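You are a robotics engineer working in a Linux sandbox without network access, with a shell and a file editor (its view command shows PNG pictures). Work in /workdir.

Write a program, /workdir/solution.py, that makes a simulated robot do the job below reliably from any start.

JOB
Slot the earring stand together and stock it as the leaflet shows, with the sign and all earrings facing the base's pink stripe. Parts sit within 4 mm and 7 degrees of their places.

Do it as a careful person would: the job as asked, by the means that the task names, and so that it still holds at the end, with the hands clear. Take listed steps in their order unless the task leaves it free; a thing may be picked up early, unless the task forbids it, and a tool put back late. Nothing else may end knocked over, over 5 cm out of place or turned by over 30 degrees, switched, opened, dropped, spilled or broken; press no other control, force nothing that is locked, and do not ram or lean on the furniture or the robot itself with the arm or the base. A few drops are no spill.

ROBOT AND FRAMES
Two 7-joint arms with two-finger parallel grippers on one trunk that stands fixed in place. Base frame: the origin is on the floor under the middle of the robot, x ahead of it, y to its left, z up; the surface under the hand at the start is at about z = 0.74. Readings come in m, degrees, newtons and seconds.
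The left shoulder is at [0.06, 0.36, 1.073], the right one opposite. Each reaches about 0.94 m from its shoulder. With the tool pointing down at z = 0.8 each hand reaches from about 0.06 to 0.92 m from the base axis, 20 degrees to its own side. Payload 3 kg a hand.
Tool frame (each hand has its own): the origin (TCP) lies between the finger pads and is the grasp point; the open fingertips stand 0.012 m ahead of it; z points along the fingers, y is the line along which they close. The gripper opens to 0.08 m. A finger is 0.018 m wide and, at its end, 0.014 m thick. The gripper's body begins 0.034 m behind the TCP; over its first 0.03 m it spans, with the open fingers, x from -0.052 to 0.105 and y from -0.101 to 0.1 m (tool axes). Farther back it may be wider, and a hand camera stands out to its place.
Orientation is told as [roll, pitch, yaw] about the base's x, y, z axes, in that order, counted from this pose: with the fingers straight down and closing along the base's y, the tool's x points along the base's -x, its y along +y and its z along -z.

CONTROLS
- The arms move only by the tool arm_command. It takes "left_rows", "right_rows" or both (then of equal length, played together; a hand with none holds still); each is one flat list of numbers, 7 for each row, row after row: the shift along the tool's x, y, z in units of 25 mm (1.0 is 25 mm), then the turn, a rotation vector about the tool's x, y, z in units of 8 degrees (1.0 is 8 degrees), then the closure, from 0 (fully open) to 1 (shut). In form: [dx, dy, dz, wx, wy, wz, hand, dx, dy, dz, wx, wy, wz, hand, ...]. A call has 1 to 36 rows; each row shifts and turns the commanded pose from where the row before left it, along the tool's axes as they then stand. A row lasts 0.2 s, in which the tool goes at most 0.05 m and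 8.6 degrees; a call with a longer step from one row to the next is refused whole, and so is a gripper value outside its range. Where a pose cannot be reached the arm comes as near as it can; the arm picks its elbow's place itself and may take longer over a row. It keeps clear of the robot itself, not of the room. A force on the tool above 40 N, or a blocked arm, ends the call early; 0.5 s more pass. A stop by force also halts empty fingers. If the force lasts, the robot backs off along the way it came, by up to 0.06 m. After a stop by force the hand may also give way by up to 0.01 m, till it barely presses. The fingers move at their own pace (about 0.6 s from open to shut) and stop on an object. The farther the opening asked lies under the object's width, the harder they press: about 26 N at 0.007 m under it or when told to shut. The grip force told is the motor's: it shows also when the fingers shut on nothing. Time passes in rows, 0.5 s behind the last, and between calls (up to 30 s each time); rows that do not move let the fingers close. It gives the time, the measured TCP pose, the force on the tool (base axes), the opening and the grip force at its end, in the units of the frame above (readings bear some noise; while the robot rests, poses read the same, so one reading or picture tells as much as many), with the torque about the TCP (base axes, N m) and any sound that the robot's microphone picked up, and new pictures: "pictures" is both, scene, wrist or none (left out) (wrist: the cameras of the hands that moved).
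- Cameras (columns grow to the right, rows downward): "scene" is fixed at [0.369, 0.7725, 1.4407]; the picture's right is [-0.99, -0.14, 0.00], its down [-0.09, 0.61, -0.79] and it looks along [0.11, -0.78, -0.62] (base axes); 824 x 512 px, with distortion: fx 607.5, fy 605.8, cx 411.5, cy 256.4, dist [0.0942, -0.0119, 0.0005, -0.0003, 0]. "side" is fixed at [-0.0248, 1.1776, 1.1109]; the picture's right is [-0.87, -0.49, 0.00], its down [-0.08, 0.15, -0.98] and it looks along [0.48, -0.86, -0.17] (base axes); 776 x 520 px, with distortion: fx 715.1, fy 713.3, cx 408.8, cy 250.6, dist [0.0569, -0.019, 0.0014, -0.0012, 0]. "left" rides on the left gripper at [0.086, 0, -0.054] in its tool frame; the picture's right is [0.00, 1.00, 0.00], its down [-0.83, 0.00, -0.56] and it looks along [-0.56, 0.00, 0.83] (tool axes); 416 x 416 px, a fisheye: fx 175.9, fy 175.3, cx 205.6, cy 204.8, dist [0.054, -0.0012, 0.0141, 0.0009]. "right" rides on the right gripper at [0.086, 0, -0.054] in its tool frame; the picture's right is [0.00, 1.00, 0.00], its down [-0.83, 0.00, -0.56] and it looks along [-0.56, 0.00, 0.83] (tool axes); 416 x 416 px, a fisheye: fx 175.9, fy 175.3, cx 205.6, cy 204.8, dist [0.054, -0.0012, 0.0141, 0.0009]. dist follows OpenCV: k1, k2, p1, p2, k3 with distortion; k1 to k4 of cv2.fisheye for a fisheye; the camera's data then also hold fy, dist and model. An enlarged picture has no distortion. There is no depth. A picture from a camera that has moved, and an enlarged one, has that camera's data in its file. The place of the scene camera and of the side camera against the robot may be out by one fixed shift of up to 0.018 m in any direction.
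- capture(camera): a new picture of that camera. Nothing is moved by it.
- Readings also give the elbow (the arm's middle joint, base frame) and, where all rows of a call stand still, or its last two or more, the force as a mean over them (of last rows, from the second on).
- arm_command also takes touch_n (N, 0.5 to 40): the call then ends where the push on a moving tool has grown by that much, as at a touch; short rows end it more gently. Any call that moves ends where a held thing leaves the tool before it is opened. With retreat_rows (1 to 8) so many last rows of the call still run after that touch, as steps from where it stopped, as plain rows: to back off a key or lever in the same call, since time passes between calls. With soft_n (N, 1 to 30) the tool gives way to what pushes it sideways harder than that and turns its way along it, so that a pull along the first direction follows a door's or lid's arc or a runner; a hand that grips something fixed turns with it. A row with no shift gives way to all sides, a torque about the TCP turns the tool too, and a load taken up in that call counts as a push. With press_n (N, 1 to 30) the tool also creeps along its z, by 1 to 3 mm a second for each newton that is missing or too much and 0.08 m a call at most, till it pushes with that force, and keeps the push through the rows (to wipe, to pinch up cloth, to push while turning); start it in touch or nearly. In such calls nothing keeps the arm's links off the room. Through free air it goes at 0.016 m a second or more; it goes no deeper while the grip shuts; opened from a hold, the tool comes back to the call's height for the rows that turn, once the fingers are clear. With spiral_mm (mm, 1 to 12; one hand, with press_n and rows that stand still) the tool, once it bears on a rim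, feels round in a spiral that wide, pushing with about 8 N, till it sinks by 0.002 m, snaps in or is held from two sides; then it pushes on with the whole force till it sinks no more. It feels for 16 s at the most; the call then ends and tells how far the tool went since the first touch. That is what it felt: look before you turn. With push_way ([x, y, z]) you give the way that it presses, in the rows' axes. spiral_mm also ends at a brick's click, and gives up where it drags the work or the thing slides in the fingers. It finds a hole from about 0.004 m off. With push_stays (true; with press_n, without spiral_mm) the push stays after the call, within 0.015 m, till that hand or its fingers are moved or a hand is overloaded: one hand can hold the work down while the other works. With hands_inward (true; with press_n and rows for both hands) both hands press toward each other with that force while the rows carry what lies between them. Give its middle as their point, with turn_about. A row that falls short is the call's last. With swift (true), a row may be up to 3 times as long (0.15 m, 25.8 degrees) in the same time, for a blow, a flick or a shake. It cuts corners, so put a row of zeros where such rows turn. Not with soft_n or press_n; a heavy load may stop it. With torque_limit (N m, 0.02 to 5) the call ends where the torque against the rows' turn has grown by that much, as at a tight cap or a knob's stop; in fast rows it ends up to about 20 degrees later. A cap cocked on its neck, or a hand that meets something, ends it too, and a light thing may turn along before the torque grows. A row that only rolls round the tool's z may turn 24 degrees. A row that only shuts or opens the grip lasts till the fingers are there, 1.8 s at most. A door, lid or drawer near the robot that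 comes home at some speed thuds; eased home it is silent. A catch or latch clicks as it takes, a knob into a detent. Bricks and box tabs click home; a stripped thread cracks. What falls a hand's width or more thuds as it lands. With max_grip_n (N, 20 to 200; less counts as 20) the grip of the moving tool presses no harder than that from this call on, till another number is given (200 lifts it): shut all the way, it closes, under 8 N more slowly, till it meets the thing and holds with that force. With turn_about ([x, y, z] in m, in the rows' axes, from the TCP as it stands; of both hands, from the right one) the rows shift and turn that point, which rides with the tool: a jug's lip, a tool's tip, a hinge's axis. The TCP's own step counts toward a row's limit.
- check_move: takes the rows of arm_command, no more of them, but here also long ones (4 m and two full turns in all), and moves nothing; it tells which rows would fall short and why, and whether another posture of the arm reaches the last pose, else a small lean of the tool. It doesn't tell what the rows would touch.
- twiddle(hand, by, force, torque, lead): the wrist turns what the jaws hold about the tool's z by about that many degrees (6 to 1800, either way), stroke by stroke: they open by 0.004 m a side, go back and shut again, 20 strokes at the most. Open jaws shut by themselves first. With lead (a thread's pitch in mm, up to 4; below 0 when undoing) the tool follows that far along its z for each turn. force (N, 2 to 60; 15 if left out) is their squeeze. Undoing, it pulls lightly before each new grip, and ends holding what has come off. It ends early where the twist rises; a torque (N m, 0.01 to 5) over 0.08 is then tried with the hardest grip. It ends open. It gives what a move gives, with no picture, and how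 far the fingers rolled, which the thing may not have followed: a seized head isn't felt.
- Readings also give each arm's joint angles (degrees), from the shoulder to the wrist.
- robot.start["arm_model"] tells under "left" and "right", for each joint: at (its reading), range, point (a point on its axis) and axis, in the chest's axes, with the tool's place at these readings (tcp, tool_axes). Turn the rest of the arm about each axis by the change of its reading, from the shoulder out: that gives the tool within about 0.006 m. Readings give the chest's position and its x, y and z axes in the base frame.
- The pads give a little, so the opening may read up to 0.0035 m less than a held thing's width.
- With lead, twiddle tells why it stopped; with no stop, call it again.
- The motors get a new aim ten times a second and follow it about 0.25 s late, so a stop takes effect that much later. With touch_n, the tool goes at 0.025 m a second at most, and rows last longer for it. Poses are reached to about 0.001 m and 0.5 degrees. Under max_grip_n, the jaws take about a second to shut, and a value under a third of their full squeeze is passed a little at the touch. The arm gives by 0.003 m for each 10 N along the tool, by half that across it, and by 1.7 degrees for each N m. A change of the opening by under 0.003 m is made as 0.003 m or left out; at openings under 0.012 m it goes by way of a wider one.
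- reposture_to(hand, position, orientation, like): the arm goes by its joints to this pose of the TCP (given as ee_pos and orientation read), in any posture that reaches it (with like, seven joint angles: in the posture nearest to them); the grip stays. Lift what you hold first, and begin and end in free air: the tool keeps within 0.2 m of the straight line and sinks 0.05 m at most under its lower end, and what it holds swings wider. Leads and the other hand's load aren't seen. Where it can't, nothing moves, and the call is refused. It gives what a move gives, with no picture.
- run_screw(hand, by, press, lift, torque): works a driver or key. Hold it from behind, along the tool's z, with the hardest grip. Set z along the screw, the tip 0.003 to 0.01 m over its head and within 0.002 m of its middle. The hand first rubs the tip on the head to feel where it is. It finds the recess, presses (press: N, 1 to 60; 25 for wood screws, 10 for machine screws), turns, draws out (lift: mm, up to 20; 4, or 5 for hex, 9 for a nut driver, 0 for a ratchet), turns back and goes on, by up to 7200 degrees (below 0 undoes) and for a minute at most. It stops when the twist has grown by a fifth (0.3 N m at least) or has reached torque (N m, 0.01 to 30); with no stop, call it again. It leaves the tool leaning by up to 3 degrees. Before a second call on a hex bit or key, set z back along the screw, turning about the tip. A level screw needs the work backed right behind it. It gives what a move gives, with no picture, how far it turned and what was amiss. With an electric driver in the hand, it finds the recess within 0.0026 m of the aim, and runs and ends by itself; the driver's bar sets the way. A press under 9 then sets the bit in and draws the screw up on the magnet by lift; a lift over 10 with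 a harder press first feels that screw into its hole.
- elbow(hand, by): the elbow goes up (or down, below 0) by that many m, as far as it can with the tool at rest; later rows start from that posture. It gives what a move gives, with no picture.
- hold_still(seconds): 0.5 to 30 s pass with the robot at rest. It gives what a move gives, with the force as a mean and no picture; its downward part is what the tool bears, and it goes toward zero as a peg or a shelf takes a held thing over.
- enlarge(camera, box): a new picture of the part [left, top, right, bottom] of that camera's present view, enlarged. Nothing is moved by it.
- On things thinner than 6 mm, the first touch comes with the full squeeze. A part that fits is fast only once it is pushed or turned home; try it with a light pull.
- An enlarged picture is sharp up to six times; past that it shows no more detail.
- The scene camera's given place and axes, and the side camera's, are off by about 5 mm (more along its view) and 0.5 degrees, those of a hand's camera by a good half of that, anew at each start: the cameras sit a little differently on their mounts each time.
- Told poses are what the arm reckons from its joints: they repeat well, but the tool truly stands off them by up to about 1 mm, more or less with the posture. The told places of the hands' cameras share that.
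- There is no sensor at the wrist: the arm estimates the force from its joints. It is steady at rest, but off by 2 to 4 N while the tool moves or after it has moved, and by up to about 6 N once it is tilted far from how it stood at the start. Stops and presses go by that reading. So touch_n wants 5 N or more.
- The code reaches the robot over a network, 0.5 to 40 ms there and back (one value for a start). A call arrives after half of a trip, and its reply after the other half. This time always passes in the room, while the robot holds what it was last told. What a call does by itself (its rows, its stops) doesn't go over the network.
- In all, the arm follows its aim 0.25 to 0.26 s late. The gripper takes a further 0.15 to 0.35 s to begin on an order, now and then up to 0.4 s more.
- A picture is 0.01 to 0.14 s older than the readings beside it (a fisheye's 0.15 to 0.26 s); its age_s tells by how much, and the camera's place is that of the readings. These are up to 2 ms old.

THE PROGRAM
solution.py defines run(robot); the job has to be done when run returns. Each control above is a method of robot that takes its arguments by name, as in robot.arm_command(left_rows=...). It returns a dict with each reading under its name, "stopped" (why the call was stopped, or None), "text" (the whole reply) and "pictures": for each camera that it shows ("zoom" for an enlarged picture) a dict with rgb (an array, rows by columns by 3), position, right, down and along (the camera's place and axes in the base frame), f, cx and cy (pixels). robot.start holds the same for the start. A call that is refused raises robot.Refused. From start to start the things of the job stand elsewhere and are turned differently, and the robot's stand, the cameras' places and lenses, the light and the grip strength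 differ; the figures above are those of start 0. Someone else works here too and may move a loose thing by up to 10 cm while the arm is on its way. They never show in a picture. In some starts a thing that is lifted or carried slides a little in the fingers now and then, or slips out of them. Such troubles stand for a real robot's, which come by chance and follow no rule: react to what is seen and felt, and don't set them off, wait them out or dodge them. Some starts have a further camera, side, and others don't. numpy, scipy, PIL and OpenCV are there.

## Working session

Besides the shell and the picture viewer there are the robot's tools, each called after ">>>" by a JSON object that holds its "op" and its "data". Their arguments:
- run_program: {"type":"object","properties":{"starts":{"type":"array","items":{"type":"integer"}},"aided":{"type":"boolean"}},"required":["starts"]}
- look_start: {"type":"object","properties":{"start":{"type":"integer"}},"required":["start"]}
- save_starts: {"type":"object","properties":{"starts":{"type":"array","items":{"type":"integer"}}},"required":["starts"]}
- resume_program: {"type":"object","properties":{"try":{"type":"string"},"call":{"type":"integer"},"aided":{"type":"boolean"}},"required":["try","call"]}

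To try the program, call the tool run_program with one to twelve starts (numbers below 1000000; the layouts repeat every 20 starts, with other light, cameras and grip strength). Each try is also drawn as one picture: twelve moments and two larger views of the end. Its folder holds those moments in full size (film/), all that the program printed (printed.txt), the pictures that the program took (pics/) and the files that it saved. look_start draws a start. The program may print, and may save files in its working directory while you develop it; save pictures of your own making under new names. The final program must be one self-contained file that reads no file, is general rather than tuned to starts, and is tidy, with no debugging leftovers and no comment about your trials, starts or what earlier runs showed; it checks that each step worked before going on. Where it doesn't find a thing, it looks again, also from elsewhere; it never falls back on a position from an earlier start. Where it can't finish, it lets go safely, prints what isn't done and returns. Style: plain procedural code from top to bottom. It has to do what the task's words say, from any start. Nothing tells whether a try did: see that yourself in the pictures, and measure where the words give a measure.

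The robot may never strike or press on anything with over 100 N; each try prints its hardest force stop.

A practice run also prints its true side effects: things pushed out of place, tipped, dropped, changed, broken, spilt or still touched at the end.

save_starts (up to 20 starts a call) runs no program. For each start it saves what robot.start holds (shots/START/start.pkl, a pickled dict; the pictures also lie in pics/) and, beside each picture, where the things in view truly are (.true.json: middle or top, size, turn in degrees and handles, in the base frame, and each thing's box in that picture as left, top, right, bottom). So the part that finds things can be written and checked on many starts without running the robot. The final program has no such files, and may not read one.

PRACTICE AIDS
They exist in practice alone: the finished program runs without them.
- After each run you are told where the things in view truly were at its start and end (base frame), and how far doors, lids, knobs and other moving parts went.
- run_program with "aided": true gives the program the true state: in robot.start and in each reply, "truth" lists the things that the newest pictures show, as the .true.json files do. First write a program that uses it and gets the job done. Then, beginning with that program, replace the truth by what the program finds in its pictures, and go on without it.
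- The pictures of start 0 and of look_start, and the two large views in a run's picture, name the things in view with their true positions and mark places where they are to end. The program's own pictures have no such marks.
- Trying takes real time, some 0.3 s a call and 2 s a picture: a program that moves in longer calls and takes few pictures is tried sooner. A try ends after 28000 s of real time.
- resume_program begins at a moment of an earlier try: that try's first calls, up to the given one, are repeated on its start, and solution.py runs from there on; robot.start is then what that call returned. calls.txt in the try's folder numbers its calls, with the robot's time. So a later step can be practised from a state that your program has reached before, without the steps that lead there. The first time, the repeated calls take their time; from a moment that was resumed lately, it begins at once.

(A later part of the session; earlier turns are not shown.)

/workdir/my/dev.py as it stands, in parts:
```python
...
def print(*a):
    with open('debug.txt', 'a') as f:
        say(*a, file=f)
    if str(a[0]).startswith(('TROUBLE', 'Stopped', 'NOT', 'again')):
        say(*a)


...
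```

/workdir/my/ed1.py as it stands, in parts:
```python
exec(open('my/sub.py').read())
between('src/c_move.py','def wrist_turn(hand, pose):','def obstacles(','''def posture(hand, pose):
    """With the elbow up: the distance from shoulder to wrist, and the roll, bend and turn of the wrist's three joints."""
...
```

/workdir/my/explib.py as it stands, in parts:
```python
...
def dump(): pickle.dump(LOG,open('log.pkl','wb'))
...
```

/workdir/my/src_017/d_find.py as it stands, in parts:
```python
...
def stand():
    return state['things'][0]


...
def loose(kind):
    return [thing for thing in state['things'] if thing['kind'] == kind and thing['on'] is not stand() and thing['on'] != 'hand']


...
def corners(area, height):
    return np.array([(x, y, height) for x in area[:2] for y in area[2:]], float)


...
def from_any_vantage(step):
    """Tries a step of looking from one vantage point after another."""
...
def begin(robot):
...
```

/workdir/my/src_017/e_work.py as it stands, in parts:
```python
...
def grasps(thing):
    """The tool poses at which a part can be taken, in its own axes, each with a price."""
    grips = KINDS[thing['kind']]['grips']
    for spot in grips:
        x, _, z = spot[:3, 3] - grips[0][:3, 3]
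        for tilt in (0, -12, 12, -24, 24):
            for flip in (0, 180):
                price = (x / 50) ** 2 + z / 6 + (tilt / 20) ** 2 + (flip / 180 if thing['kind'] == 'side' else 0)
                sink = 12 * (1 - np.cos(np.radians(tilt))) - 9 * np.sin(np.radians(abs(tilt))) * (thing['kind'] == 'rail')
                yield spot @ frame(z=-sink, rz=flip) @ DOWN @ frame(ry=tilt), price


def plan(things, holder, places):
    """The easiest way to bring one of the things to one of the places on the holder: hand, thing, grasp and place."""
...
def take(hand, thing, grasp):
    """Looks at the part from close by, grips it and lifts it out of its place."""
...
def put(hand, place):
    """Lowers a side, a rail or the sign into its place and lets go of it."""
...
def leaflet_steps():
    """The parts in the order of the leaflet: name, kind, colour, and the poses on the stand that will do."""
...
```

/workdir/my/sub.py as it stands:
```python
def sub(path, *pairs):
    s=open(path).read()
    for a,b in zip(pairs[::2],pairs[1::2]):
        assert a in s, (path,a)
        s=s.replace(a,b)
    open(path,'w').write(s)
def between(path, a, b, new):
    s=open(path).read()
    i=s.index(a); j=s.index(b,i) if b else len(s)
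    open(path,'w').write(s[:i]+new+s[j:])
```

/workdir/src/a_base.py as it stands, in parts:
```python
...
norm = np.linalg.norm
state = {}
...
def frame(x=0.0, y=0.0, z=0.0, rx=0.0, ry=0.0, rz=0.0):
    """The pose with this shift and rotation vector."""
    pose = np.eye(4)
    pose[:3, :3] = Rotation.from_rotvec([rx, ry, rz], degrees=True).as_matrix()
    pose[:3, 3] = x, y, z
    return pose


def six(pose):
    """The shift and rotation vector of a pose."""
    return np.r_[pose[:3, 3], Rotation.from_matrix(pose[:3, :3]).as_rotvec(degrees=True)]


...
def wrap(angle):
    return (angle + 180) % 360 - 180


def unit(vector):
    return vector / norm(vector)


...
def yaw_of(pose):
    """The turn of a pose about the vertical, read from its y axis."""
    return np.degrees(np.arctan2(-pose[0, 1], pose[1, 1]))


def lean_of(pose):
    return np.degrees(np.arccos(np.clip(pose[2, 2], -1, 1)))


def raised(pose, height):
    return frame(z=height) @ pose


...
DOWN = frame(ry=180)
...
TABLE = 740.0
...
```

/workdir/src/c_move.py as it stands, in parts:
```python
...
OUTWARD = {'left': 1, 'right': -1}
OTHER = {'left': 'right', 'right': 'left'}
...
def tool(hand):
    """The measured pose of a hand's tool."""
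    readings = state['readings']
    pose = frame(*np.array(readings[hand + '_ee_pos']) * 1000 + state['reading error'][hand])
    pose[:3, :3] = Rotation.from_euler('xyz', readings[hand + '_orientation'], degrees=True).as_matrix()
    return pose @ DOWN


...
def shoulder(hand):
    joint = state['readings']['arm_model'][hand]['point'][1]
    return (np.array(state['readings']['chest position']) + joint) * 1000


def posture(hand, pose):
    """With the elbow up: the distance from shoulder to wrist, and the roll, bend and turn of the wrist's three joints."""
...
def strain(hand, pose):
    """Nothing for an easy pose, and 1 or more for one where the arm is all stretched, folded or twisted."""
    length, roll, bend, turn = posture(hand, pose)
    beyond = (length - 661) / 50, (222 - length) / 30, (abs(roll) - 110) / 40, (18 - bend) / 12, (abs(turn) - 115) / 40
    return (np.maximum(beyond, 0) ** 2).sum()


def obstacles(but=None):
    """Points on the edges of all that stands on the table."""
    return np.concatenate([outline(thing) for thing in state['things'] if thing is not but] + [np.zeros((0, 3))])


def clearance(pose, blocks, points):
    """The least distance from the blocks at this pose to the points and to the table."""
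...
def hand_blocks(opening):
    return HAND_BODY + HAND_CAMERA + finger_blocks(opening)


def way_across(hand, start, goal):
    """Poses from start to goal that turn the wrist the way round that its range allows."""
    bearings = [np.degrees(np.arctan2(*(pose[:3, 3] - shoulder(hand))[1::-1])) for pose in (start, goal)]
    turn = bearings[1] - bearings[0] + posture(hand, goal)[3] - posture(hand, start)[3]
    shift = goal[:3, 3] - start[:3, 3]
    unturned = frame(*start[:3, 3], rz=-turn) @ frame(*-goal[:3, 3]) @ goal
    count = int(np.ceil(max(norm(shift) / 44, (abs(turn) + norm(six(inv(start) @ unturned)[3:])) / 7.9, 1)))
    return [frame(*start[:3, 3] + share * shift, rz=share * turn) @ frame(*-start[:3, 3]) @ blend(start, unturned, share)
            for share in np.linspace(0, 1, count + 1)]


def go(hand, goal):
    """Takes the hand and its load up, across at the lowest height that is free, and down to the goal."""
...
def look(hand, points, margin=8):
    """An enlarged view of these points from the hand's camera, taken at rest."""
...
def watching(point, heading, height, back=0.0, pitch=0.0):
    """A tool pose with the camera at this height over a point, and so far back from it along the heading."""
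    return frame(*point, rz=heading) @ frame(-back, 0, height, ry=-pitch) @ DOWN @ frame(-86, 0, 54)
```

```bash
cd /workdir; grep -v WIDE runs/018_start16/debug.txt | sed 's/  */ /g' | cut -c1-200
```

```text
near 95 370 850 miss [ 0.89 0.18 -0.1 0.3 0.1 0.2 ] [16.5, -9.9, -14.7, 172.2, -8.7, 17.3, -84.4] [224. 0. 18. 45.] [0.089, -0.3729, 1.3981] 11.2
near 95 370 803 miss [ 0.26 -0.68 0.2 0.2 0.1 0.3 ] [19.8, 3.7, -12.8, 170.5, 7.8, 5.7, -95.6] [232. 0. 6. 45.] [0.1611, -0.343, 1.383] 12.4
near 95 370 821 miss [ 1.07 -0.71 0.4 0.2 0.2 0.3 ] [20.8, -1.5, -17.4, 171.4, -3.5, 9.8, -87.8] [227. 0. 10. 45.] [0.1351, -0.3581, 1.3909] 13.2
near 95 370 860 miss [ 1.21 -0.09 1. 0.2 0.1 0.2 ] [17.6, -12.4, -16.4, 172.1, -10.6, 19.9, -83.2] [223. 0. 20. 45.] [0.0763, -0.3791, 1.399] 14.1
 back miss [ 0.43 -0.36 0.1 0.2 0.2 -0.1 ] [29.4, -7.4, -5.7, 157.1, -1.9, 30.2, -69.7] [308. 0. 30. 26.] [0.0991, -0.347, 1.397] 15.5
near 95 350 850 miss [ 0.68 0.26 0.2 -0. -0.2 -0.2 ] [43.8, -16.9, -51.3, 173.6, -37.8, 21.4, -65.6] [204. 0. 17. 45.] [0.0739, -0.436, 1.3902] 18.0
near 95 350 803 miss [ 0.67 0.36 -5.6 -0.2 -0.3 -0.1 ] [91.8, -2.5, -93.3, 173.7, -18.9, 6.8, -77.7] [213. 0. 4. 45.] [0.1429, -0.3759, 1.3881] 19.4
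near 95 350 821 miss [ 0.75 0.57 -5.4 -0.2 -0.2 -0.1 ] [60.2, -10.3, -68.2, 172.7, -39.9, 14.7, -63.8] [208. 0. 9. 45.] [0.113, -0.421, 1.389] 20.5
near 95 350 860 miss [-0.03 0.3 -5.3 -0.2 -0.2 -0.1 ] [48.6, -25.5, -58.3, 172.6, -46.5, 30.1, -59.7] [203. 0. 20. 45.] [0.048, -0.479, 1.3771] 21.5
 back miss [ 1.89 0.17 -6.1 -0.2 -0.3 -0.1 ] [62.6, -11.0, -41.3, 156.8, -13.0, 32.3, -62.2] [308. 0. 30. 26.] [0.109, -0.3851, 1.3951] 24.8
near 95 335 850 miss [-0.2 1.19 0.3 0.2 -0.2 -0.1 ] [-44.8, -28.0, 69.5, 173.8, 60.1, 30.7, -128.9] [189. 0. 17. 45.] [0.027, -0.2191, 1.3658] 29.1
near 95 335 803 miss [-1.12 0.2 0.1 0.4 0.1 -0.1 ] [-93.4, -6.0, 114.4, 172.9, 51.2, 6.8, -124.9] [198. 0. 3. 45.] [0.1389, -0.2981, 1.3839] 31.3
near 95 335 821 miss [-1.83 0.24 0.3 0.4 0. 0. ] [-56.2, -13.1, 79.6, 173.3, 56.1, 15.5, -126.9] [193. 0. 9. 45.] [0.095, -0.267, 1.384] 32.4
near 95 335 860 miss [-1.51 0.07 0.3 0.4 0. 0. ] [-43.3, -33.0, 68.7, 173.8, 60.8, 35.4, -128.6] [188. 0. 20. 45.] [0.0061, -0.2029, 1.3539] 33.3
 back miss [-1.97 0.73 0.4 0.3 0.1 -0. ] [19.9, -7.4, 4.6, 157.3, 0.9, 29.8, -71.4] [308. 0. 30. 26.] [0.0961, -0.34, 1.3973] 37.2
near 95 320 850 miss [ 1.43 -0.28 1. -0.2 0.1 0.4 ] [-51.0, -52.7, 83.9, 173.7, 79.0, 53.7, -137.6] [174. 0. 17. 44.] [-0.031, -0.1172, 1.2709] 40.6
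near 95 320 803 miss [ 0.5 0.04 0.1 -0.3 -0. 0.4 ] [-63.4, -48.2, 100.3, 170.4, 91.2, 47.3, -144.8] [184. 0. 2. 44.] [0.0232, -0.104, 1.273] 41.7
near 95 320 821 miss [-0.02 0.2 0.4 -0.3 -0. 0.4 ] [-58.0, -48.3, 93.5, 172.0, 86.1, 48.4, -141.6] [179. 0. 8. 45.] [0.003, -0.1129, 1.279] 42.5
near 95 320 860 miss [ 0.62 -0.15 0.3 -0.2 0.1 0.4 ] [-50.2, -63.4, 84.0, 173.7, 80.7, 64.2, -137.7] [173. 0. 21. 44.] [-0.0551, -0.0929, 1.2219] 43.4
 back miss [ 1.06 -0.61 0.1 -0.2 -0. 0.4 ] [-26.4, -11.6, 53.3, 156.5, 17.8, 32.0, -83.6] [308. 0. 30. 26.] [0.076, -0.2941, 1.3921] 47.0
near -85 370 850 miss [ 0.02 -1.4 -0.4 0.5 -0.1 0.2 ] [-7.9, -10.0, 15.0, 171.9, 7.8, 18.4, 84.7] [ 223. -0. 18. -135.] [0.086, -0.3422, 1.3981] 58.9
near -85 370 803 miss [ 0.57 -0.75 -0.1 0.5 -0.2 0.1 ] [-11.5, 3.4, 13.9, 170.4, -8.4, 6.9, 95.8] [ 232. -0. 6. -135.] [0.1611, -0.3599, 1.3842] 60.0
near -85 370 821 miss [ 0.25 -0.58 -0.1 0.5 -0.1 0.1 ] [-12.1, -1.9, 17.6, 171.2, 2.6, 11.1, 88.1] [ 227. -0. 10. -135.] [0.132, -0.3501, 1.3909] 60.8
near -85 370 860 miss [-0.13 0.39 -0.4 0.3 -0.1 0.1 ] [-8.8, -12.6, 16.5, 171.7, 9.8, 21.0, 83.3] [ 223. -0. 20. -135.] [0.0718, -0.3378, 1.399] 62.5
 back miss [-0.87 0.73 0.7 0.3 -0.1 0.1 ] [-3.3, -8.0, 28.5, 156.7, 7.6, 30.9, 103.5] [ 308. -0. 30. -154.] [0.0899, -0.322, 1.3959] 64.6
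near -85 350 850 miss [ 0.62 -0.25 -0.4 -0.2 -0.2 -0. ] [-33.1, -17.0, 50.4, 173.8, 37.8, 21.2, 65.3] [ 204. -0. 17. -135.] [0.0598, -0.2839, 1.3909] 67.1
near -85 350 803 miss [ 1.14 -0.4 0.2 -0.2 -0.1 0.1 ] [-72.5, -39.5, 102.6, 165.9, 85.2, 38.4, 34.9] [ 213. -0. 4. -135.] [0.0718, -0.131, 1.305] 69.4
near -85 350 821 miss [ 0.9 -1.13 0.1 0.1 -0. -0. ] [-66.3, -39.3, 94.9, 167.5, 79.5, 40.0, 38.5] [ 208. -0. 9. -135.] [0.053, -0.139, 1.313] 70.1
near -85 350 860 miss [ 0.61 -0.05 -0.5 0.1 0.1 0.1 ] [-54.7, -43.9, 79.9, 169.5, 69.8, 46.8, 44.7] [ 203. -0. 20. -135.] [0.006, -0.1432, 1.3109] 71.1
 back miss [ 0.21 -0.08 -0.7 0.1 0.1 0.1 ] [1.5, -8.1, 23.7, 157.0, 6.7, 30.7, 104.3] [ 308. -0. 30. -154.] [0.0889, -0.3261, 1.3969] 74.9
near -85 335 850 miss [ 0.48 0.24 -0.2 0.1 0.1 0.1 ] [-44.9, -27.6, 69.2, 173.5, 58.7, 30.6, 52.1] [ 189. -0. 17. -135.] [0.0291, -0.2198, 1.3669] 78.3
near -85 335 803 miss [ 1.31 -0.09 0.1 -0.1 -0.1 -0.1 ] [-93.6, -4.9, 113.1, 173.6, 45.0, 6.2, 59.7] [ 198. -0. 3. -135.] [0.1391, -0.3051, 1.3851] 79.8
near -85 335 821 miss [ 1.33 -0.29 -0.3 -0.1 -0.1 0.1 ] [-56.4, -14.0, 79.9, 173.2, 56.5, 16.4, 52.9] [ 193. -0. 9. -135.] [0.093, -0.263, 1.3829] 80.9
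near -85 335 860 miss [ 0.44 -0.46 0.5 -0.1 -0.1 -0. ] [-43.4, -32.6, 68.3, 173.7, 59.9, 35.2, 51.8] [ 188. -0. 20. -135.] [0.0071, -0.2049, 1.356] 81.9
 back miss [ 0.59 0.15 -0.4 -0.1 -0.1 -0. ] [-32.2, -13.7, 60.3, 156.3, 22.2, 32.5, 93.3] [ 308. -0. 30. -154.] [0.069, -0.2809, 1.39] 84.8
near -85 320 850 miss [ 0.59 0.15 0.5 -0.1 -0.1 -0. ] [-50.6, -55.2, 84.7, 173.7, 80.4, 55.8, 42.0] [ 174. -0. 17. -135.] [-0.0381, -0.1111, 1.2601] 87.4
near -85 320 803 miss [ 1.15 -0.5 0.9 -0.1 -0.1 -0. ] [-62.1, -51.1, 100.8, 170.6, 93.1, 49.8, 35.0] [ 184. -0. 2. -135.] [0.0121, -0.0959, 1.259] 88.5
near -85 320 821 miss [ 1.32 -0.19 0.8 -0. -0.1 -0. ] [-57.4, -51.1, 94.3, 172.0, 87.8, 50.9, 37.9] [ 179. -0. 8. -135.] [-0.0049, -0.1049, 1.266] 89.3
near -85 320 860 miss [ 0.45 -0.56 0.5 -0.1 -0.2 -0. ] [-50.0, -67.6, 85.5, 173.9, 83.0, 68.0, 41.6] [ 173. -0. 21. -136.] [-0.0628, -0.085, 1.1989] 90.2
 back miss [ 0.54 -0.45 0.2 -0.1 -0.1 -0. ] [-25.0, -11.4, 52.2, 156.8, 17.2, 31.4, 96.9] [ 308. -0. 30. -154.] [0.0761, -0.2951, 1.3931] 93.8
strain 90 0 0.0 [393. 105. 79. 101.]
level 90 0 miss [-0.1 0.5 0. -0.1 -0.19 -0.06] [133.2, -73.4, -110.0, 119.7, -126.9, -32.8, 37.4] [394. 105. 79. 101.] [0.3289, -0.5341, 1.136] 112.7
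SHORT right [ 441.8 -204.8 1060.7 -8.64 -35.46 38.27] [ 420. -300. 1070. 0. -0. 0.] [-42.2, -32.9, 50.1, 139.7, -135.8, -31.8, 119.6]
T the hand fell short of its goal
 back miss [-21.8 95.2 9.3 8.64 -35.46 -38.27] [-42.2, -32.9, 50.1, 139.7, -135.8, -31.8, 119.6] [344. -0. 62. -54.] [0.0081, -0.2281, 1.3668] 126.7
strain 90 90 0.0 [394. 105. 79. 11.]
level 90 90 miss [ 2. 0.5 -4.6 0.84 -1.42 -3.59] [132.0, -70.5, -111.2, 122.9, -120.9, -32.6, 118.6] [394. 105. 79. 11.] [0.3231, -0.5368, 1.151] 138.0
SHORT right [ 453.7 -142.6 1055.9 52.7 -22. 9.1] [ 420. -300. 1070. 0. -0. 0.] [101.5, -25.6, -96.5, 138.8, -119.3, -32.6, 118.5]
T the hand fell short of its goal
 back miss [-33.7 157.4 14.1 -52.7 -22. -9.1] [101.5, -25.6, -96.5, 138.8, -119.3, -32.6, 118.5] [344. -0. 62. -54.] [0.1691, -0.4858, 1.3539] 145.3
strain 90 180 0.0 [394. 105. 79. -79.]
SHORT right [ 452.9 -137.1 1051.7 52.9 -20.69 6.21] [ 480. -30. 1050. 69.28 69.28 -69.28] [102.6, -24.1, -97.6, 139.9, -115.4, -32.6, 118.1]
T the hand fell short of its goal
level 90 180 miss [ 1.7 -27.1 -107.1 21.33 -37.78 -104.94] [102.6, -24.1, -97.6, 139.9, -115.4, -32.6, 118.1] [394. 105. 79. -79.] [0.1698, -0.478, 1.3571] 151.7
SHORT right [ 449.9 -148.2 1050.4 48.69 -22.46 6.23] [ 420. -300. 1070. 0. -0. 0.] [94.6, -19.9, -90.8, 141.5, -115.6, -32.4, 118.5]
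T the hand fell short of its goal
 back miss [-29.9 151.8 19.6 -48.69 -22.46 -6.23] [94.6, -19.9, -90.8, 141.5, -115.6, -32.4, 118.5] [344. -0. 62. -54.] [0.1509, -0.462, 1.3698] 155.1
strain 90 270 1.8351385487602243 [ 394. 105. 79. -169.]
strain 60 0 0.7397229333823091 [340. 144. 60. 115.]
level 60 0 miss [-2.2 -2.75 -5.57 0.6 4.3 -0.04] [114.9, -98.5, -94.9, 140.4, -163.4, 17.8, 64.2] [340. 144. 60. 115.] [0.2661, -0.608, 1.019] 167.0
 back miss [ 0. 0.4 0.2 0.1 0.2 -0. ] [23.4, -33.3, -12.9, 150.3, -7.9, 62.8, 16.2] [344. -0. 62. -54.] [-0.0299, -0.419, 1.3811] 183.2
strain 60 90 0.7380061364536784 [340. 144. 60. 25.]
SHORT right [ 458.8 -117.1 1055. 58.33 -36.44 -5.95] [ 480. -30. 1050. 87.75 -23.51 -23.51] [101.3, -47.4, -79.5, 168.2, -4.2, -32.5, 12.6]
T the hand fell short of its goal
level 60 90 miss [-25.19 5. -86.03 22.11 0.09 -27.25] [101.3, -47.4, -79.5, 168.2, -4.2, -32.5, 12.6] [340. 144. 60. 25.] [0.1828, -0.5618, 1.2979] 195.3
 back miss [ 0. 0. 0.6 -0.2 -0.2 -0. ] [22.8, -33.6, -12.5, 150.7, -7.6, 62.2, 15.9] [344. -0. 62. -54.] [-0.0323, -0.4181, 1.3811] 208.5
strain 60 180 0.7411757759827561 [340. 144. 60. -65.]
level 60 180 miss [-0.4 -0.09 -0.05 -0.2 -0.4 0.3 ] [51.5, -7.5, -21.7, 150.9, 143.8, 57.6, 18.3] [340. 144. 60. -65.] [0.1061, -0.3519, 1.3958] 217.3
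 back miss [-0.3 0.2 -0.4 0. 0.1 0. ] [4.4, -32.7, 4.7, 150.3, 2.9, 62.4, 7.0] [344. -0. 62. -54.] [-0.0419, -0.3609, 1.3828] 226.1
strain 60 270 1.7164798459448738 [ 340. 144. 60. -155.]
strain 120 0 0.0 [492. 78. 100. 95.]
level 120 0 miss [ 0.2 -0.53 -0.08 -0. 0.17 0.11] [49.2, 21.7, -37.9, 120.5, 85.6, 110.6, -140.6] [492. 78. 100. 95.] [0.2141, -0.2589, 1.3431] 239.6
 back miss [ 0. -0.3 -0.1 0.3 -0.1 0.2] [0.5, -33.1, 8.5, 150.5, 4.9, 62.3, 5.5] [344. -0. 62. -54.] [-0.044, -0.349, 1.382] 255.1
strain 120 90 0.0 [492. 78. 100. 5.]
level 120 90 miss [0.74 0.5 1.12 0.1 0.3 0.2 ] [28.9, 18.0, -15.5, 120.9, 80.8, 104.0, -49.9] [492. 78. 100. 5.] [0.2221, -0.2961, 1.349] 261.7
 back miss [ 0.9 -0.2 1. -0.1 -0.3 0.3] [2.4, -33.2, 6.5, 151.0, 4.1, 61.8, 6.3] [344. -0. 62. -54.] [-0.0449, -0.3551, 1.3819] 268.4
strain 120 180 0.0 [492. 78. 100. -85.]
level 120 180 miss [-0.3 -0.52 0.3 0.2 0.18 0.08] [6.4, 17.7, 8.7, 121.2, 76.7, 98.4, 40.9] [492. 78. 100. -85.] [0.2308, -0.3279, 1.3489] 272.9
 back miss [-0.8 0.3 -0.4 0. 0.3 0. ] [2.9, -32.6, 6.1, 150.2, 3.7, 62.6, 6.3] [344. -0. 62. -54.] [-0.041, -0.3561, 1.3831] 277.3
strain 120 270 2.252557967069337 [ 492. 78. 100. -175.]
```

```bash
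cd /workdir; cat > my/ed2.py <<'E'
exec(open('my/sub.py').read())
between('src/c_move.py','def way_across(','def go(','''def swing_and_twist(pose):
    """The rotation vector by which a tool is swung from pointing down, and its yaw before that."""
    axis = np.cross((0, 0, -1), pose[:3, 2]) + 1e-9
    swing = unit(axis) * lean_of(pose @ DOWN)
    return swing, yaw_of(frame(0, 0, 0, *-swing) @ pose)


def way_across(hand, start, goal):
    """Poses from start to goal that turn the wrist the way round that its range allows."""
    ends = []
    for pose in (start, goal):
        x, y, _ = pose[:3, 3] - shoulder(hand)
        swing, twist = swing_and_twist(pose)
        _, roll, _, turn = posture(hand, pose)
        about = np.degrees(np.arctan2(y, x)) + turn - 45 * OUTWARD[hand] - roll / 2
        ends.append(np.r_[pose[:3, 3], swing, about + wrap(twist - about)])
    change = ends[1] - ends[0]
    count = int(np.ceil(max(norm(change[:3]) / 44, (norm(change[3:6]) + abs(change[6])) / 7.9, 1)))
    return [frame(*values[:6]) @ frame(rz=values[6]) @ DOWN for values in np.linspace(*ends, count + 1)]


''')
sub('src/c_move.py','(222 - length) / 30, (abs(roll) - 110) / 40, (18 - bend) / 12,','(222 - length) / 40, (abs(roll) - 95) / 30, (15 - bend) / 20,')
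sub('src/e_work.py','''        for tilt in (0, -12, 12, -24, 24):''','''        for tilt in (0,) if thing['kind'] == 'card' else (0, -12, 12, -24, 24):''')
E
python3 my/ed2.py
cat > my/drop.py <<'E'
plain_call = call
DROPS = {'lift': 0, 'rows': None, 'plan': {}}


def call(control, **arguments):
    for hand in OTHER:
        rows, thing = arguments.get(hand + '_rows'), state.get('held', {}).get(hand)
        if control == 'arm_command' and rows and thing:
            if DROPS.get('thing') is not thing:
                DROPS['thing'] = thing
                DROPS['lift'] += 1
                DROPS['rows'] = DROPS['plan'].get(DROPS['lift'])
            if DROPS['rows'] is not None and 'touch_n' not in arguments:
                rows = np.reshape(rows, (-1, 7)).copy()
                if DROPS['rows'] < len(rows):
                    rows = rows[:DROPS['rows'] + 4]
                    rows[DROPS['rows']:, 6] = 0.3
                    plain_call(control, **{hand + '_rows': rows.ravel().tolist()})
                    plain_call(control, **{hand + '_rows': [0, 0, 0, 0, 0, 0, 0.3]})
                    reply = plain_call(control, **{hand + '_rows': [0, 0, 0, 0, 0, 0, 1]})
                    print('INJECT', thing['kind'], DROPS['lift'], six(tool(hand) @ DOWN))
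                    DROPS['rows'] = DROPS['thing'] = None
                    return {**reply, 'stopped': 'the held thing left the tool'}
                DROPS['rows'] -= len(rows)
    return plain_call(control, **arguments)
E
cat > my/e6.py <<'E'
def hunt_views(hand, point):
    views = []
    x, y, _ = point - shoulder(hand)
    heading = np.degrees(np.arctan2(y, x))
    for back, aside in ((-30, 0), (110, 100), (110, -100)):
        pose = watching((*point[:2], TABLE), heading, 340, back) @ frame(y=aside)
        while clearance(pose, hand_blocks(80), obstacles()) < 25 or posture(hand, pose)[0] < 260:
            pose = raised(pose, 15)
        go(hand, pose)
        views.append(look(hand, corners(np.add((-170, 170, -170, 170), np.repeat(point[:2], 2)), TABLE + 20), margin=0))
    return views


def run(robot):
    begin(robot)
    rng = np.random.default_rng(int(robot.start['right_ee_pos'][0] * 1e4) + int(robot.start['pictures']['scene']['rgb'].sum()))
    steps = leaflet_steps()[:6]
    from_any_vantage(survey)
    mode = rng.integers(4)
    dropping = [{1, 2, 3, 6}, {2, 3, 4, 6}, {3, 4, 5, 6}, {5, 6}][mode]
    DROPS['plan'] = {k: int(rng.integers(5, 16)) for k in dropping}
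    print('PLAN', DROPS['plan'])
    data = []
    for k, (name, kind, colour, places) in enumerate(steps):
        choice = plan(loose(kind), stand(), places)
        if not choice:
            continue
        hand, thing, grasp, place = choice
        try:
            take(hand, thing, grasp)
            put(hand, place)
        except Trouble as trouble:
            print('T', trouble)
            if 'slipped' not in str(trouble):
                break
            state['things'] = [t for t in state['things'] if t is not thing]
            state['opening'][hand] = 80
            point = tool(hand)[:3, 3]
            views = hunt_views(hand, point)
            data.append({'kind': kind, 'views': views, 'point': point, 'truth': state['readings'].get('truth'),
                         'things': pickle.loads(pickle.dumps(state['things']))})
            pickle.dump(data, open('hunt.pkl', 'wb'))
E
my/build.sh my/dev.py my/drop.py my/e6.py
```

```text
1309 solution.py
```

>>> {"op": "run_program", "data": {"starts": [80,81,85,90,92,93,94,95], "aided": true}}

```text
start 80: the program ran to its end; ended at 258 s after 198 calls; force stops 0; side effects: none; picture: runs/019_start80/film.png
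truly, at the start (base frame, m): stand base middle [0.489, -0.088, 0.75], turned -88.0 degrees; stepped side middle [0.489, -0.438, 0.839], turned -89.0 degrees; stepped side middle [0.49, -0.488, 0.839], turned -89.0 degrees; teal display card middle [0.428, -0.277, 0.777], turned -89.0 degrees; purple display card middle [0.429, -0.332, 0.777], turned -89.0 degrees; yellow display card middle [0.43, -0.387, 0.777], turned -89.0 degrees; yellow display card middle [0.478, -0.276, 0.777], turned -89.0 degrees; teal display card middle [0.479, -0.331, 0.777], turned -89.0 degrees; purple display card middle [0.48, -0.386, 0.777], turned -89.0 degrees; purple display card middle [0.528, -0.275, 0.777], turned -89.0 degrees; yellow display card middle [0.529, -0.33, 0.777], turned -89.0 degrees; teal display card middle [0.53, -0.385, 0.777], turned -89.0 degrees; card rail middle [0.368, 0.175, 0.761], turned -82.0 degrees; card rail middle [0.422, 0.183, 0.761], turned -82.0 degrees; card rail middle [0.477, 0.191, 0.761], turned -82.0 degrees; header sign middle [0.531, 0.199, 0.77], turned -82.0 degrees
truly, at the end (base frame, m): stand base middle [0.489, -0.088, 0.75], turned -88.0 degrees; stepped side middle [0.496, -0.009, 0.842], turned -88.0 degrees; stepped side middle [0.596, -0.254, 0.783], turned -23.0 degrees; teal display card middle [0.428, -0.277, 0.777], turned -89.0 degrees; purple display card middle [0.429, -0.332, 0.777], turned -89.0 degrees; yellow display card middle [0.43, -0.387, 0.777], turned -89.0 degrees; yellow display card middle [0.478, -0.276, 0.777], turned -89.0 degrees; teal display card middle [0.479, -0.331, 0.777], turned -89.0 degrees; purple display card middle [0.479, -0.386, 0.777], turned -89.0 degrees; purple display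 card middle [0.529, -0.275, 0.777], turned -89.0 degrees; yellow display card middle [0.523, -0.306, 0.784], turned -106.0 degrees; teal display card middle [0.531, -0.385, 0.777], turned -89.0 degrees; card rail middle [0.438, -0.103, 0.773], turned -61.0 degrees; card rail middle [0.53, -0.093, 0.842], turned -88.0 degrees; card rail middle [0.324, 0.02, 0.747], turned -80.0 degrees; header sign middle [0.604, 0.365, 0.062], turned -15.0 degrees

start 81: the program ran to its end; ended at 244 s after 190 calls; force stops 0; side effects: none; picture: runs/019_start81/film.png
truly, at the start (base frame, m): stand base middle [0.501, -0.047, 0.75], turned -96.0 degrees; stepped side middle [0.483, -0.392, 0.839], turned -85.0 degrees; stepped side middle [0.487, -0.441, 0.839], turned -85.0 degrees; teal display card middle [0.41, -0.236, 0.777], turned -85.0 degrees; purple display card middle [0.415, -0.29, 0.777], turned -85.0 degrees; yellow display card middle [0.42, -0.345, 0.777], turned -85.0 degrees; yellow display card middle [0.46, -0.231, 0.777], turned -85.0 degrees; teal display card middle [0.465, -0.286, 0.777], turned -85.0 degrees; purple display card middle [0.47, -0.341, 0.777], turned -85.0 degrees; purple display card middle [0.51, -0.226, 0.777], turned -85.0 degrees; yellow display card middle [0.515, -0.281, 0.777], turned -85.0 degrees; teal display card middle [0.52, -0.336, 0.777], turned -85.0 degrees; card rail middle [0.374, 0.256, 0.761], turned -98.0 degrees; card rail middle [0.428, 0.248, 0.761], turned -98.0 degrees; card rail middle [0.483, 0.241, 0.761], turned -98.0 degrees; header sign middle [0.537, 0.233, 0.77], turned -98.0 degrees
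truly, at the end (base frame, m): stand base middle [0.501, -0.047, 0.75], turned -96.0 degrees; stepped side middle [0.52, 0.037, 0.842], turned -96.0 degrees; stepped side middle [0.5, -0.133, 0.841], turned -96.0 degrees; teal display card middle [0.41, -0.236, 0.777], turned -85.0 degrees; purple display card middle [0.415, -0.29, 0.777], turned -85.0 degrees; yellow display card middle [0.42, -0.345, 0.777], turned -85.0 degrees; yellow display card middle [0.46, -0.231, 0.777], turned -85.0 degrees; teal display card middle [0.465, -0.286, 0.777], turned -85.0 degrees; purple display card middle [0.47, -0.341, 0.777], turned -85.0 degrees; purple display card middle [0.51, -0.226, 0.777], turned -85.0 degrees; yellow display card middle [0.515, -0.281, 0.777], turned -85.0 degrees; teal display card middle [0.52, -0.336, 0.777], turned -85.0 degrees; card rail middle [0.423, 0.168, 0.761], turned -98.0 degrees; card rail middle [0.455, -0.042, 0.788], turned -96.0 degrees; card rail middle [0.499, -0.047, 0.823], turned -96.0 degrees; header sign middle [0.517, 0.235, 0.756], turned -102.0 degrees

start 85: the program crashed; ended at 104 s after 86 calls; force stops 0; side effects: none; picture: runs/019_start85/film.png
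truly, at the start (base frame, m): stand base middle [0.632, -0.039, 0.75], turned -88.0 degrees; stepped side middle [0.631, -0.387, 0.839], turned -91.0 degrees; stepped side middle [0.63, -0.437, 0.839], turned -91.0 degrees; teal display card middle [0.576, -0.224, 0.777], turned -91.0 degrees; purple display card middle [0.575, -0.279, 0.777], turned -91.0 degrees; yellow display card middle [0.574, -0.334, 0.777], turned -91.0 degrees; yellow display card middle [0.626, -0.225, 0.777], turned -91.0 degrees; teal display card middle [0.625, -0.28, 0.777], turned -91.0 degrees; purple display card middle [0.624, -0.335, 0.777], turned -91.0 degrees; purple display card middle [0.676, -0.226, 0.777], turned -91.0 degrees; yellow display card middle [0.675, -0.281, 0.777], turned -91.0 degrees; teal display card middle [0.674, -0.336, 0.777], turned -91.0 degrees; card rail middle [0.511, 0.262, 0.761], turned 55.0 degrees; card rail middle [0.585, 0.24, 0.761], turned -105.0 degrees; card rail middle [0.651, 0.243, 0.761], turned -98.0 degrees; header sign middle [0.691, 0.212, 0.77], turned -105.0 degrees
truly, at the end (base frame, m): stand base middle [0.632, -0.039, 0.75], turned -88.0 degrees; stepped side middle [0.647, -0.075, 0.763], turned -45.0 degrees; stepped side middle [0.63, -0.437, 0.839], turned -91.0 degrees; teal display card middle [0.576, -0.224, 0.777], turned -91.0 degrees; purple display card middle [0.575, -0.279, 0.777], turned -91.0 degrees; yellow display card middle [0.574, -0.334, 0.777], turned -91.0 degrees; yellow display card middle [0.626, -0.225, 0.777], turned -91.0 degrees; teal display card middle [0.625, -0.28, 0.777], turned -91.0 degrees; purple display card middle [0.624, -0.335, 0.777], turned -91.0 degrees; purple display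 card middle [0.676, -0.226, 0.777], turned -91.0 degrees; yellow display card middle [0.675, -0.281, 0.777], turned -91.0 degrees; teal display card middle [0.674, -0.336, 0.777], turned -91.0 degrees; card rail middle [0.511, 0.262, 0.761], turned 55.0 degrees; card rail middle [0.585, 0.24, 0.761], turned -105.0 degrees; card rail middle [0.651, 0.243, 0.761], turned -98.0 degrees; header sign middle [0.691, 0.212, 0.77], turned -105.0 degrees
Traceback (most recent call last):
  File "solution.py", line 1298, in run
    put(hand, place)
    ~~~^^^^^^^^^^^^^
  File "solution.py", line 1033, in put
    hover(hand, raised(stand()['pose'] @ place, kind['travel'] + 20), outline(thing, stand()['pose'] @ place))
    ~~~~~^^^^^^^^^^^^^^^^^^^^^^^^^^^^^^^^^^^^^^^^^^^^^^^^^^^^^^^^^^^^^^^^^^^^^^^^^^^^^^^^^^^^^^^^^^^^^^^^^^^^^
  File "solution.py", line 1021, in hover
    go(hand, pose @ inv(state['held'][hand]['hold']))
    ~~^^^^^^^^^^^^^^^^^^^^^^^^^^^^^^^^^^^^^^^^^^^^^^^
  File "solution.py", line 548, in go
    drive(hand, (rise if index == 0 else []) + list(leg) + (fall if leg is legs[-1] else []))
    ~~~~~^^^^^^^^^^^^^^^^^^^^^^^^^^^^^^^^^^^^^^^^^^^^^^^^^^^^^^^^^^^^^^^^^^^^^^^^^^^^^^^^^^^^
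  File "solution.py", line 423, in drive
    raise Trouble('the %s slipped out of the fingers' % thing['kind'])
<run_path>.Trouble: the side slipped out of the fingers

During handling of the above exception, another exception occurred:

Traceback (most recent call last):
  File "solution.py", line 1306, in run
    views = hunt_views(hand, point)
  File "solution.py", line 1276, in hunt_views
    go(hand, pose)
    ~~^^^^^^^^^^^^
  File "solution.py", line 554, in go
    raise Trouble('the hand fell short of its goal')
<run_path>.Trouble: the hand fell short of its goal

start 90: the program ran to its end; ended at 260 s after 208 calls; force stops 0; side effects: none; picture: runs/019_start90/film.png
truly, at the start (base frame, m): stand base middle [0.499, 0.052, 0.75], turned -84.0 degrees; stepped side middle [0.507, -0.289, 0.839], turned -86.0 degrees; stepped side middle [0.511, -0.338, 0.839], turned -86.0 degrees; teal display card middle [0.437, -0.131, 0.777], turned -86.0 degrees; purple display card middle [0.441, -0.186, 0.777], turned -86.0 degrees; yellow display card middle [0.445, -0.241, 0.777], turned -86.0 degrees; yellow display card middle [0.487, -0.128, 0.777], turned -86.0 degrees; teal display card middle [0.491, -0.183, 0.777], turned -86.0 degrees; purple display card middle [0.495, -0.237, 0.777], turned -86.0 degrees; purple display card middle [0.536, -0.124, 0.777], turned -86.0 degrees; yellow display card middle [0.541, -0.179, 0.777], turned -86.0 degrees; teal display card middle [0.545, -0.234, 0.777], turned -86.0 degrees; card rail middle [0.382, 0.346, 0.761], turned -103.0 degrees; card rail middle [0.436, 0.334, 0.761], turned -103.0 degrees; card rail middle [0.49, 0.322, 0.761], turned -103.0 degrees; header sign middle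 [0.543, 0.311, 0.77], turned -103.0 degrees
truly, at the end (base frame, m): stand base middle [0.499, 0.052, 0.75], turned -84.0 degrees; stepped side middle [0.599, -0.083, 0.785], turned -23.0 degrees; stepped side middle [0.707, -0.324, 0.815], turned -85.0 degrees; teal display card middle [0.437, -0.131, 0.777], turned -86.0 degrees; purple display card middle [0.441, -0.186, 0.777], turned -86.0 degrees; yellow display card middle [0.445, -0.241, 0.777], turned -86.0 degrees; yellow display card middle [0.487, -0.128, 0.777], turned -86.0 degrees; teal display card middle [0.488, -0.183, 0.777], turned -86.0 degrees; purple display card middle [0.495, -0.237, 0.777], turned -86.0 degrees; purple display card middle [0.533, -0.124, 0.777], turned -86.0 degrees; yellow display card middle [0.538, -0.179, 0.777], turned -86.0 degrees; teal display card middle [0.544, -0.234, 0.777], turned -86.0 degrees; card rail middle [0.53, 0.057, 0.767], turned 92.0 degrees; card rail middle [0.456, 0.176, 0.756], turned -176.0 degrees; card rail middle [0.497, 0.053, 0.767], turned -84.0 degrees; header sign middle [0.612, 0.059, 0.752], turned -84.0 degrees

start 92: the program ran to its end; ended at 149 s after 131 calls; force stops 0; side effects: stand cheek0 is still touched; picture: runs/019_start92/film.png
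truly, at the start (base frame, m): stand base middle [0.646, -0.055, 0.75], turned -84.0 degrees; stepped side middle [0.642, -0.388, 0.839], turned -90.0 degrees; stepped side middle [0.642, -0.438, 0.839], turned -90.0 degrees; teal display card middle [0.583, -0.226, 0.777], turned -90.0 degrees; purple display card middle [0.583, -0.281, 0.777], turned -90.0 degrees; yellow display card middle [0.583, -0.336, 0.777], turned -90.0 degrees; yellow display card middle [0.633, -0.226, 0.777], turned -90.0 degrees; teal display card middle [0.633, -0.281, 0.777], turned -90.0 degrees; purple display card middle [0.633, -0.336, 0.777], turned -90.0 degrees; purple display card middle [0.683, -0.226, 0.777], turned -90.0 degrees; yellow display card middle [0.683, -0.281, 0.777], turned -90.0 degrees; teal display card middle [0.683, -0.336, 0.777], turned -90.0 degrees; card rail middle [0.541, 0.245, 0.761], turned -97.0 degrees; card rail middle [0.595, 0.239, 0.761], turned -97.0 degrees; card rail middle [0.65, 0.232, 0.761], turned -97.0 degrees; header sign middle [0.704, 0.225, 0.77], turned -97.0 degrees
truly, at the end (base frame, m): stand base middle [0.645, -0.055, 0.75], turned -84.0 degrees; stepped side middle [0.646, 0.031, 0.852], turned -84.0 degrees; stepped side middle [0.642, -0.438, 0.839], turned -90.0 degrees; teal display card middle [0.583, -0.226, 0.777], turned -90.0 degrees; purple display card middle [0.583, -0.281, 0.777], turned -90.0 degrees; yellow display card middle [0.583, -0.336, 0.777], turned -90.0 degrees; yellow display card middle [0.633, -0.226, 0.777], turned -90.0 degrees; teal display card middle [0.633, -0.281, 0.777], turned -90.0 degrees; purple display card middle [0.633, -0.336, 0.777], turned -90.0 degrees; purple display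 card middle [0.683, -0.226, 0.777], turned -90.0 degrees; yellow display card middle [0.683, -0.281, 0.777], turned -90.0 degrees; teal display card middle [0.683, -0.336, 0.777], turned -90.0 degrees; card rail middle [0.541, 0.245, 0.761], turned -97.0 degrees; card rail middle [0.595, 0.239, 0.761], turned -97.0 degrees; card rail middle [0.65, 0.232, 0.761], turned -97.0 degrees; header sign middle [0.704, 0.225, 0.77], turned -97.0 degrees

start 93: the program ran to its end; ended at 180 s after 144 calls; force stops 0; side effects: none; picture: runs/019_start93/film.png
truly, at the start (base frame, m): stand base middle [0.514, -0.08, 0.75], turned -4.0 degrees; stepped side middle [0.589, -0.437, 0.839], turned -90.0 degrees; stepped side middle [0.589, -0.487, 0.839], turned -90.0 degrees; teal display card middle [0.531, -0.275, 0.777], turned -90.0 degrees; purple display card middle [0.531, -0.33, 0.777], turned -90.0 degrees; yellow display card middle [0.531, -0.385, 0.777], turned -90.0 degrees; yellow display card middle [0.581, -0.275, 0.777], turned -90.0 degrees; teal display card middle [0.581, -0.33, 0.777], turned -90.0 degrees; purple display card middle [0.581, -0.385, 0.777], turned -90.0 degrees; purple display card middle [0.631, -0.275, 0.777], turned -90.0 degrees; yellow display card middle [0.631, -0.33, 0.777], turned -90.0 degrees; teal display card middle [0.631, -0.385, 0.777], turned -90.0 degrees; card rail middle [0.471, 0.154, 0.759], turned 111.0 degrees; card rail middle [0.553, 0.216, 0.761], turned -79.0 degrees; card rail middle [0.627, 0.208, 0.761], turned -74.0 degrees; header sign middle [0.662, 0.236, 0.77], turned -79.0 degrees
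truly, at the end (base frame, m): stand base middle [0.514, -0.08, 0.75], turned -4.0 degrees; stepped side middle [0.43, -0.065, 0.841], turned -4.0 degrees; stepped side middle [0.599, -0.076, 0.842], turned -4.0 degrees; teal display card middle [0.531, -0.275, 0.777], turned -90.0 degrees; purple display card middle [0.531, -0.33, 0.777], turned -90.0 degrees; yellow display card middle [0.531, -0.385, 0.777], turned -90.0 degrees; yellow display card middle [0.581, -0.275, 0.777], turned -90.0 degrees; teal display card middle [0.581, -0.33, 0.777], turned -90.0 degrees; purple display card middle [0.581, -0.385, 0.777], turned -90.0 degrees; purple display card middle [0.631, -0.275, 0.777], turned -90.0 degrees; yellow display card middle [0.631, -0.33, 0.777], turned -90.0 degrees; teal display card middle [0.631, -0.385, 0.777], turned -90.0 degrees; card rail middle [0.471, 0.154, 0.759], turned 111.0 degrees; card rail middle [0.553, 0.216, 0.761], turned -79.0 degrees; card rail middle [0.627, 0.208, 0.761], turned -74.0 degrees; header sign middle [0.664, 0.237, 0.77], turned -79.0 degrees

start 94: the program ran to its end; ended at 216 s after 168 calls; force stops 0; side effects: stand rail1 is still touched; picture: runs/019_start94/film.png
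truly, at the start (base frame, m): stand base middle [0.532, -0.006, 0.75], turned -93.0 degrees; stepped side middle [0.566, -0.341, 0.839], turned -86.0 degrees; stepped side middle [0.57, -0.39, 0.839], turned -86.0 degrees; teal display card middle [0.497, -0.183, 0.777], turned -86.0 degrees; purple display card middle [0.501, -0.238, 0.777], turned -86.0 degrees; yellow display card middle [0.505, -0.293, 0.777], turned -86.0 degrees; yellow display card middle [0.547, -0.179, 0.777], turned -86.0 degrees; teal display card middle [0.551, -0.234, 0.777], turned -86.0 degrees; purple display card middle [0.555, -0.289, 0.777], turned -86.0 degrees; purple display card middle [0.597, -0.176, 0.777], turned -86.0 degrees; yellow display card middle [0.601, -0.231, 0.777], turned -86.0 degrees; teal display card middle [0.605, -0.286, 0.777], turned -86.0 degrees; card rail middle [0.421, 0.363, 0.761], turned 91.0 degrees; card rail middle [0.466, 0.279, 0.761], turned -95.0 degrees; card rail middle [0.518, 0.238, 0.761], turned -87.0 degrees; header sign middle [0.575, 0.27, 0.77], turned -95.0 degrees
truly, at the end (base frame, m): stand base middle [0.532, -0.006, 0.75], turned -93.0 degrees; stepped side middle [0.546, 0.078, 0.841], turned -93.0 degrees; stepped side middle [0.726, -0.268, 0.761], turned -53.0 degrees; teal display card middle [0.497, -0.183, 0.777], turned -86.0 degrees; purple display card middle [0.501, -0.238, 0.777], turned -86.0 degrees; yellow display card middle [0.505, -0.293, 0.777], turned -86.0 degrees; yellow display card middle [0.547, -0.179, 0.777], turned -86.0 degrees; teal display card middle [0.551, -0.234, 0.777], turned -86.0 degrees; purple display card middle [0.555, -0.289, 0.777], turned -86.0 degrees; purple display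 card middle [0.597, -0.176, 0.777], turned -86.0 degrees; yellow display card middle [0.601, -0.231, 0.777], turned -86.0 degrees; teal display card middle [0.605, -0.286, 0.777], turned -86.0 degrees; card rail middle [0.49, 0.103, 0.794], turned 87.0 degrees; card rail middle [0.571, -0.008, 0.888], turned -93.0 degrees; card rail middle [0.485, -0.029, 0.767], turned -93.0 degrees; header sign middle [0.575, 0.27, 0.77], turned -95.0 degrees

start 95: the program ran to its end; ended at 295 s after 228 calls; force stops 0; side effects: none; picture: runs/019_start95/film.png
truly, at the start (base frame, m): stand base middle [0.415, 0.079, 0.75], turned 175.0 degrees; stepped side middle [0.489, -0.287, 0.839], turned -90.0 degrees; stepped side middle [0.489, -0.337, 0.839], turned -90.0 degrees; teal display card middle [0.431, -0.125, 0.777], turned -90.0 degrees; purple display card middle [0.431, -0.18, 0.777], turned -90.0 degrees; yellow display card middle [0.431, -0.235, 0.777], turned -90.0 degrees; yellow display card middle [0.481, -0.125, 0.777], turned -90.0 degrees; teal display card middle [0.481, -0.18, 0.777], turned -90.0 degrees; purple display card middle [0.481, -0.235, 0.777], turned -90.0 degrees; purple display card middle [0.531, -0.125, 0.777], turned -90.0 degrees; yellow display card middle [0.531, -0.18, 0.777], turned -90.0 degrees; teal display card middle [0.531, -0.235, 0.777], turned -90.0 degrees; card rail middle [0.374, 0.335, 0.761], turned -81.0 degrees; card rail middle [0.422, 0.4, 0.761], turned -87.0 degrees; card rail middle [0.483, 0.351, 0.761], turned -81.0 degrees; header sign middle [0.538, 0.36, 0.77], turned -81.0 degrees
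truly, at the end (base frame, m): stand base middle [0.415, 0.079, 0.75], turned 175.0 degrees; stepped side middle [0.493, 0.064, 0.842], turned 175.0 degrees; stepped side middle [0.488, -0.25, 0.808], turned -101.0 degrees; teal display card middle [0.431, -0.125, 0.777], turned -90.0 degrees; purple display card middle [0.431, -0.18, 0.777], turned -90.0 degrees; yellow display card middle [0.431, -0.235, 0.777], turned -90.0 degrees; yellow display card middle [0.481, -0.125, 0.777], turned -90.0 degrees; teal display card middle [0.481, -0.18, 0.777], turned -90.0 degrees; purple display card middle [0.482, -0.235, 0.777], turned -90.0 degrees; purple display card middle [0.531, -0.125, 0.777], turned -90.0 degrees; yellow display card middle [0.531, -0.18, 0.777], turned -90.0 degrees; teal display card middle [0.532, -0.235, 0.777], turned -90.0 degrees; card rail middle [0.406, 0.04, 0.842], turned 175.0 degrees; card rail middle [0.449, 0.268, 0.773], turned -107.0 degrees; card rail middle [0.439, 0.198, 0.766], turned -152.0 degrees; header sign middle [0.535, 0.358, 0.775], turned -82.0 degrees
```

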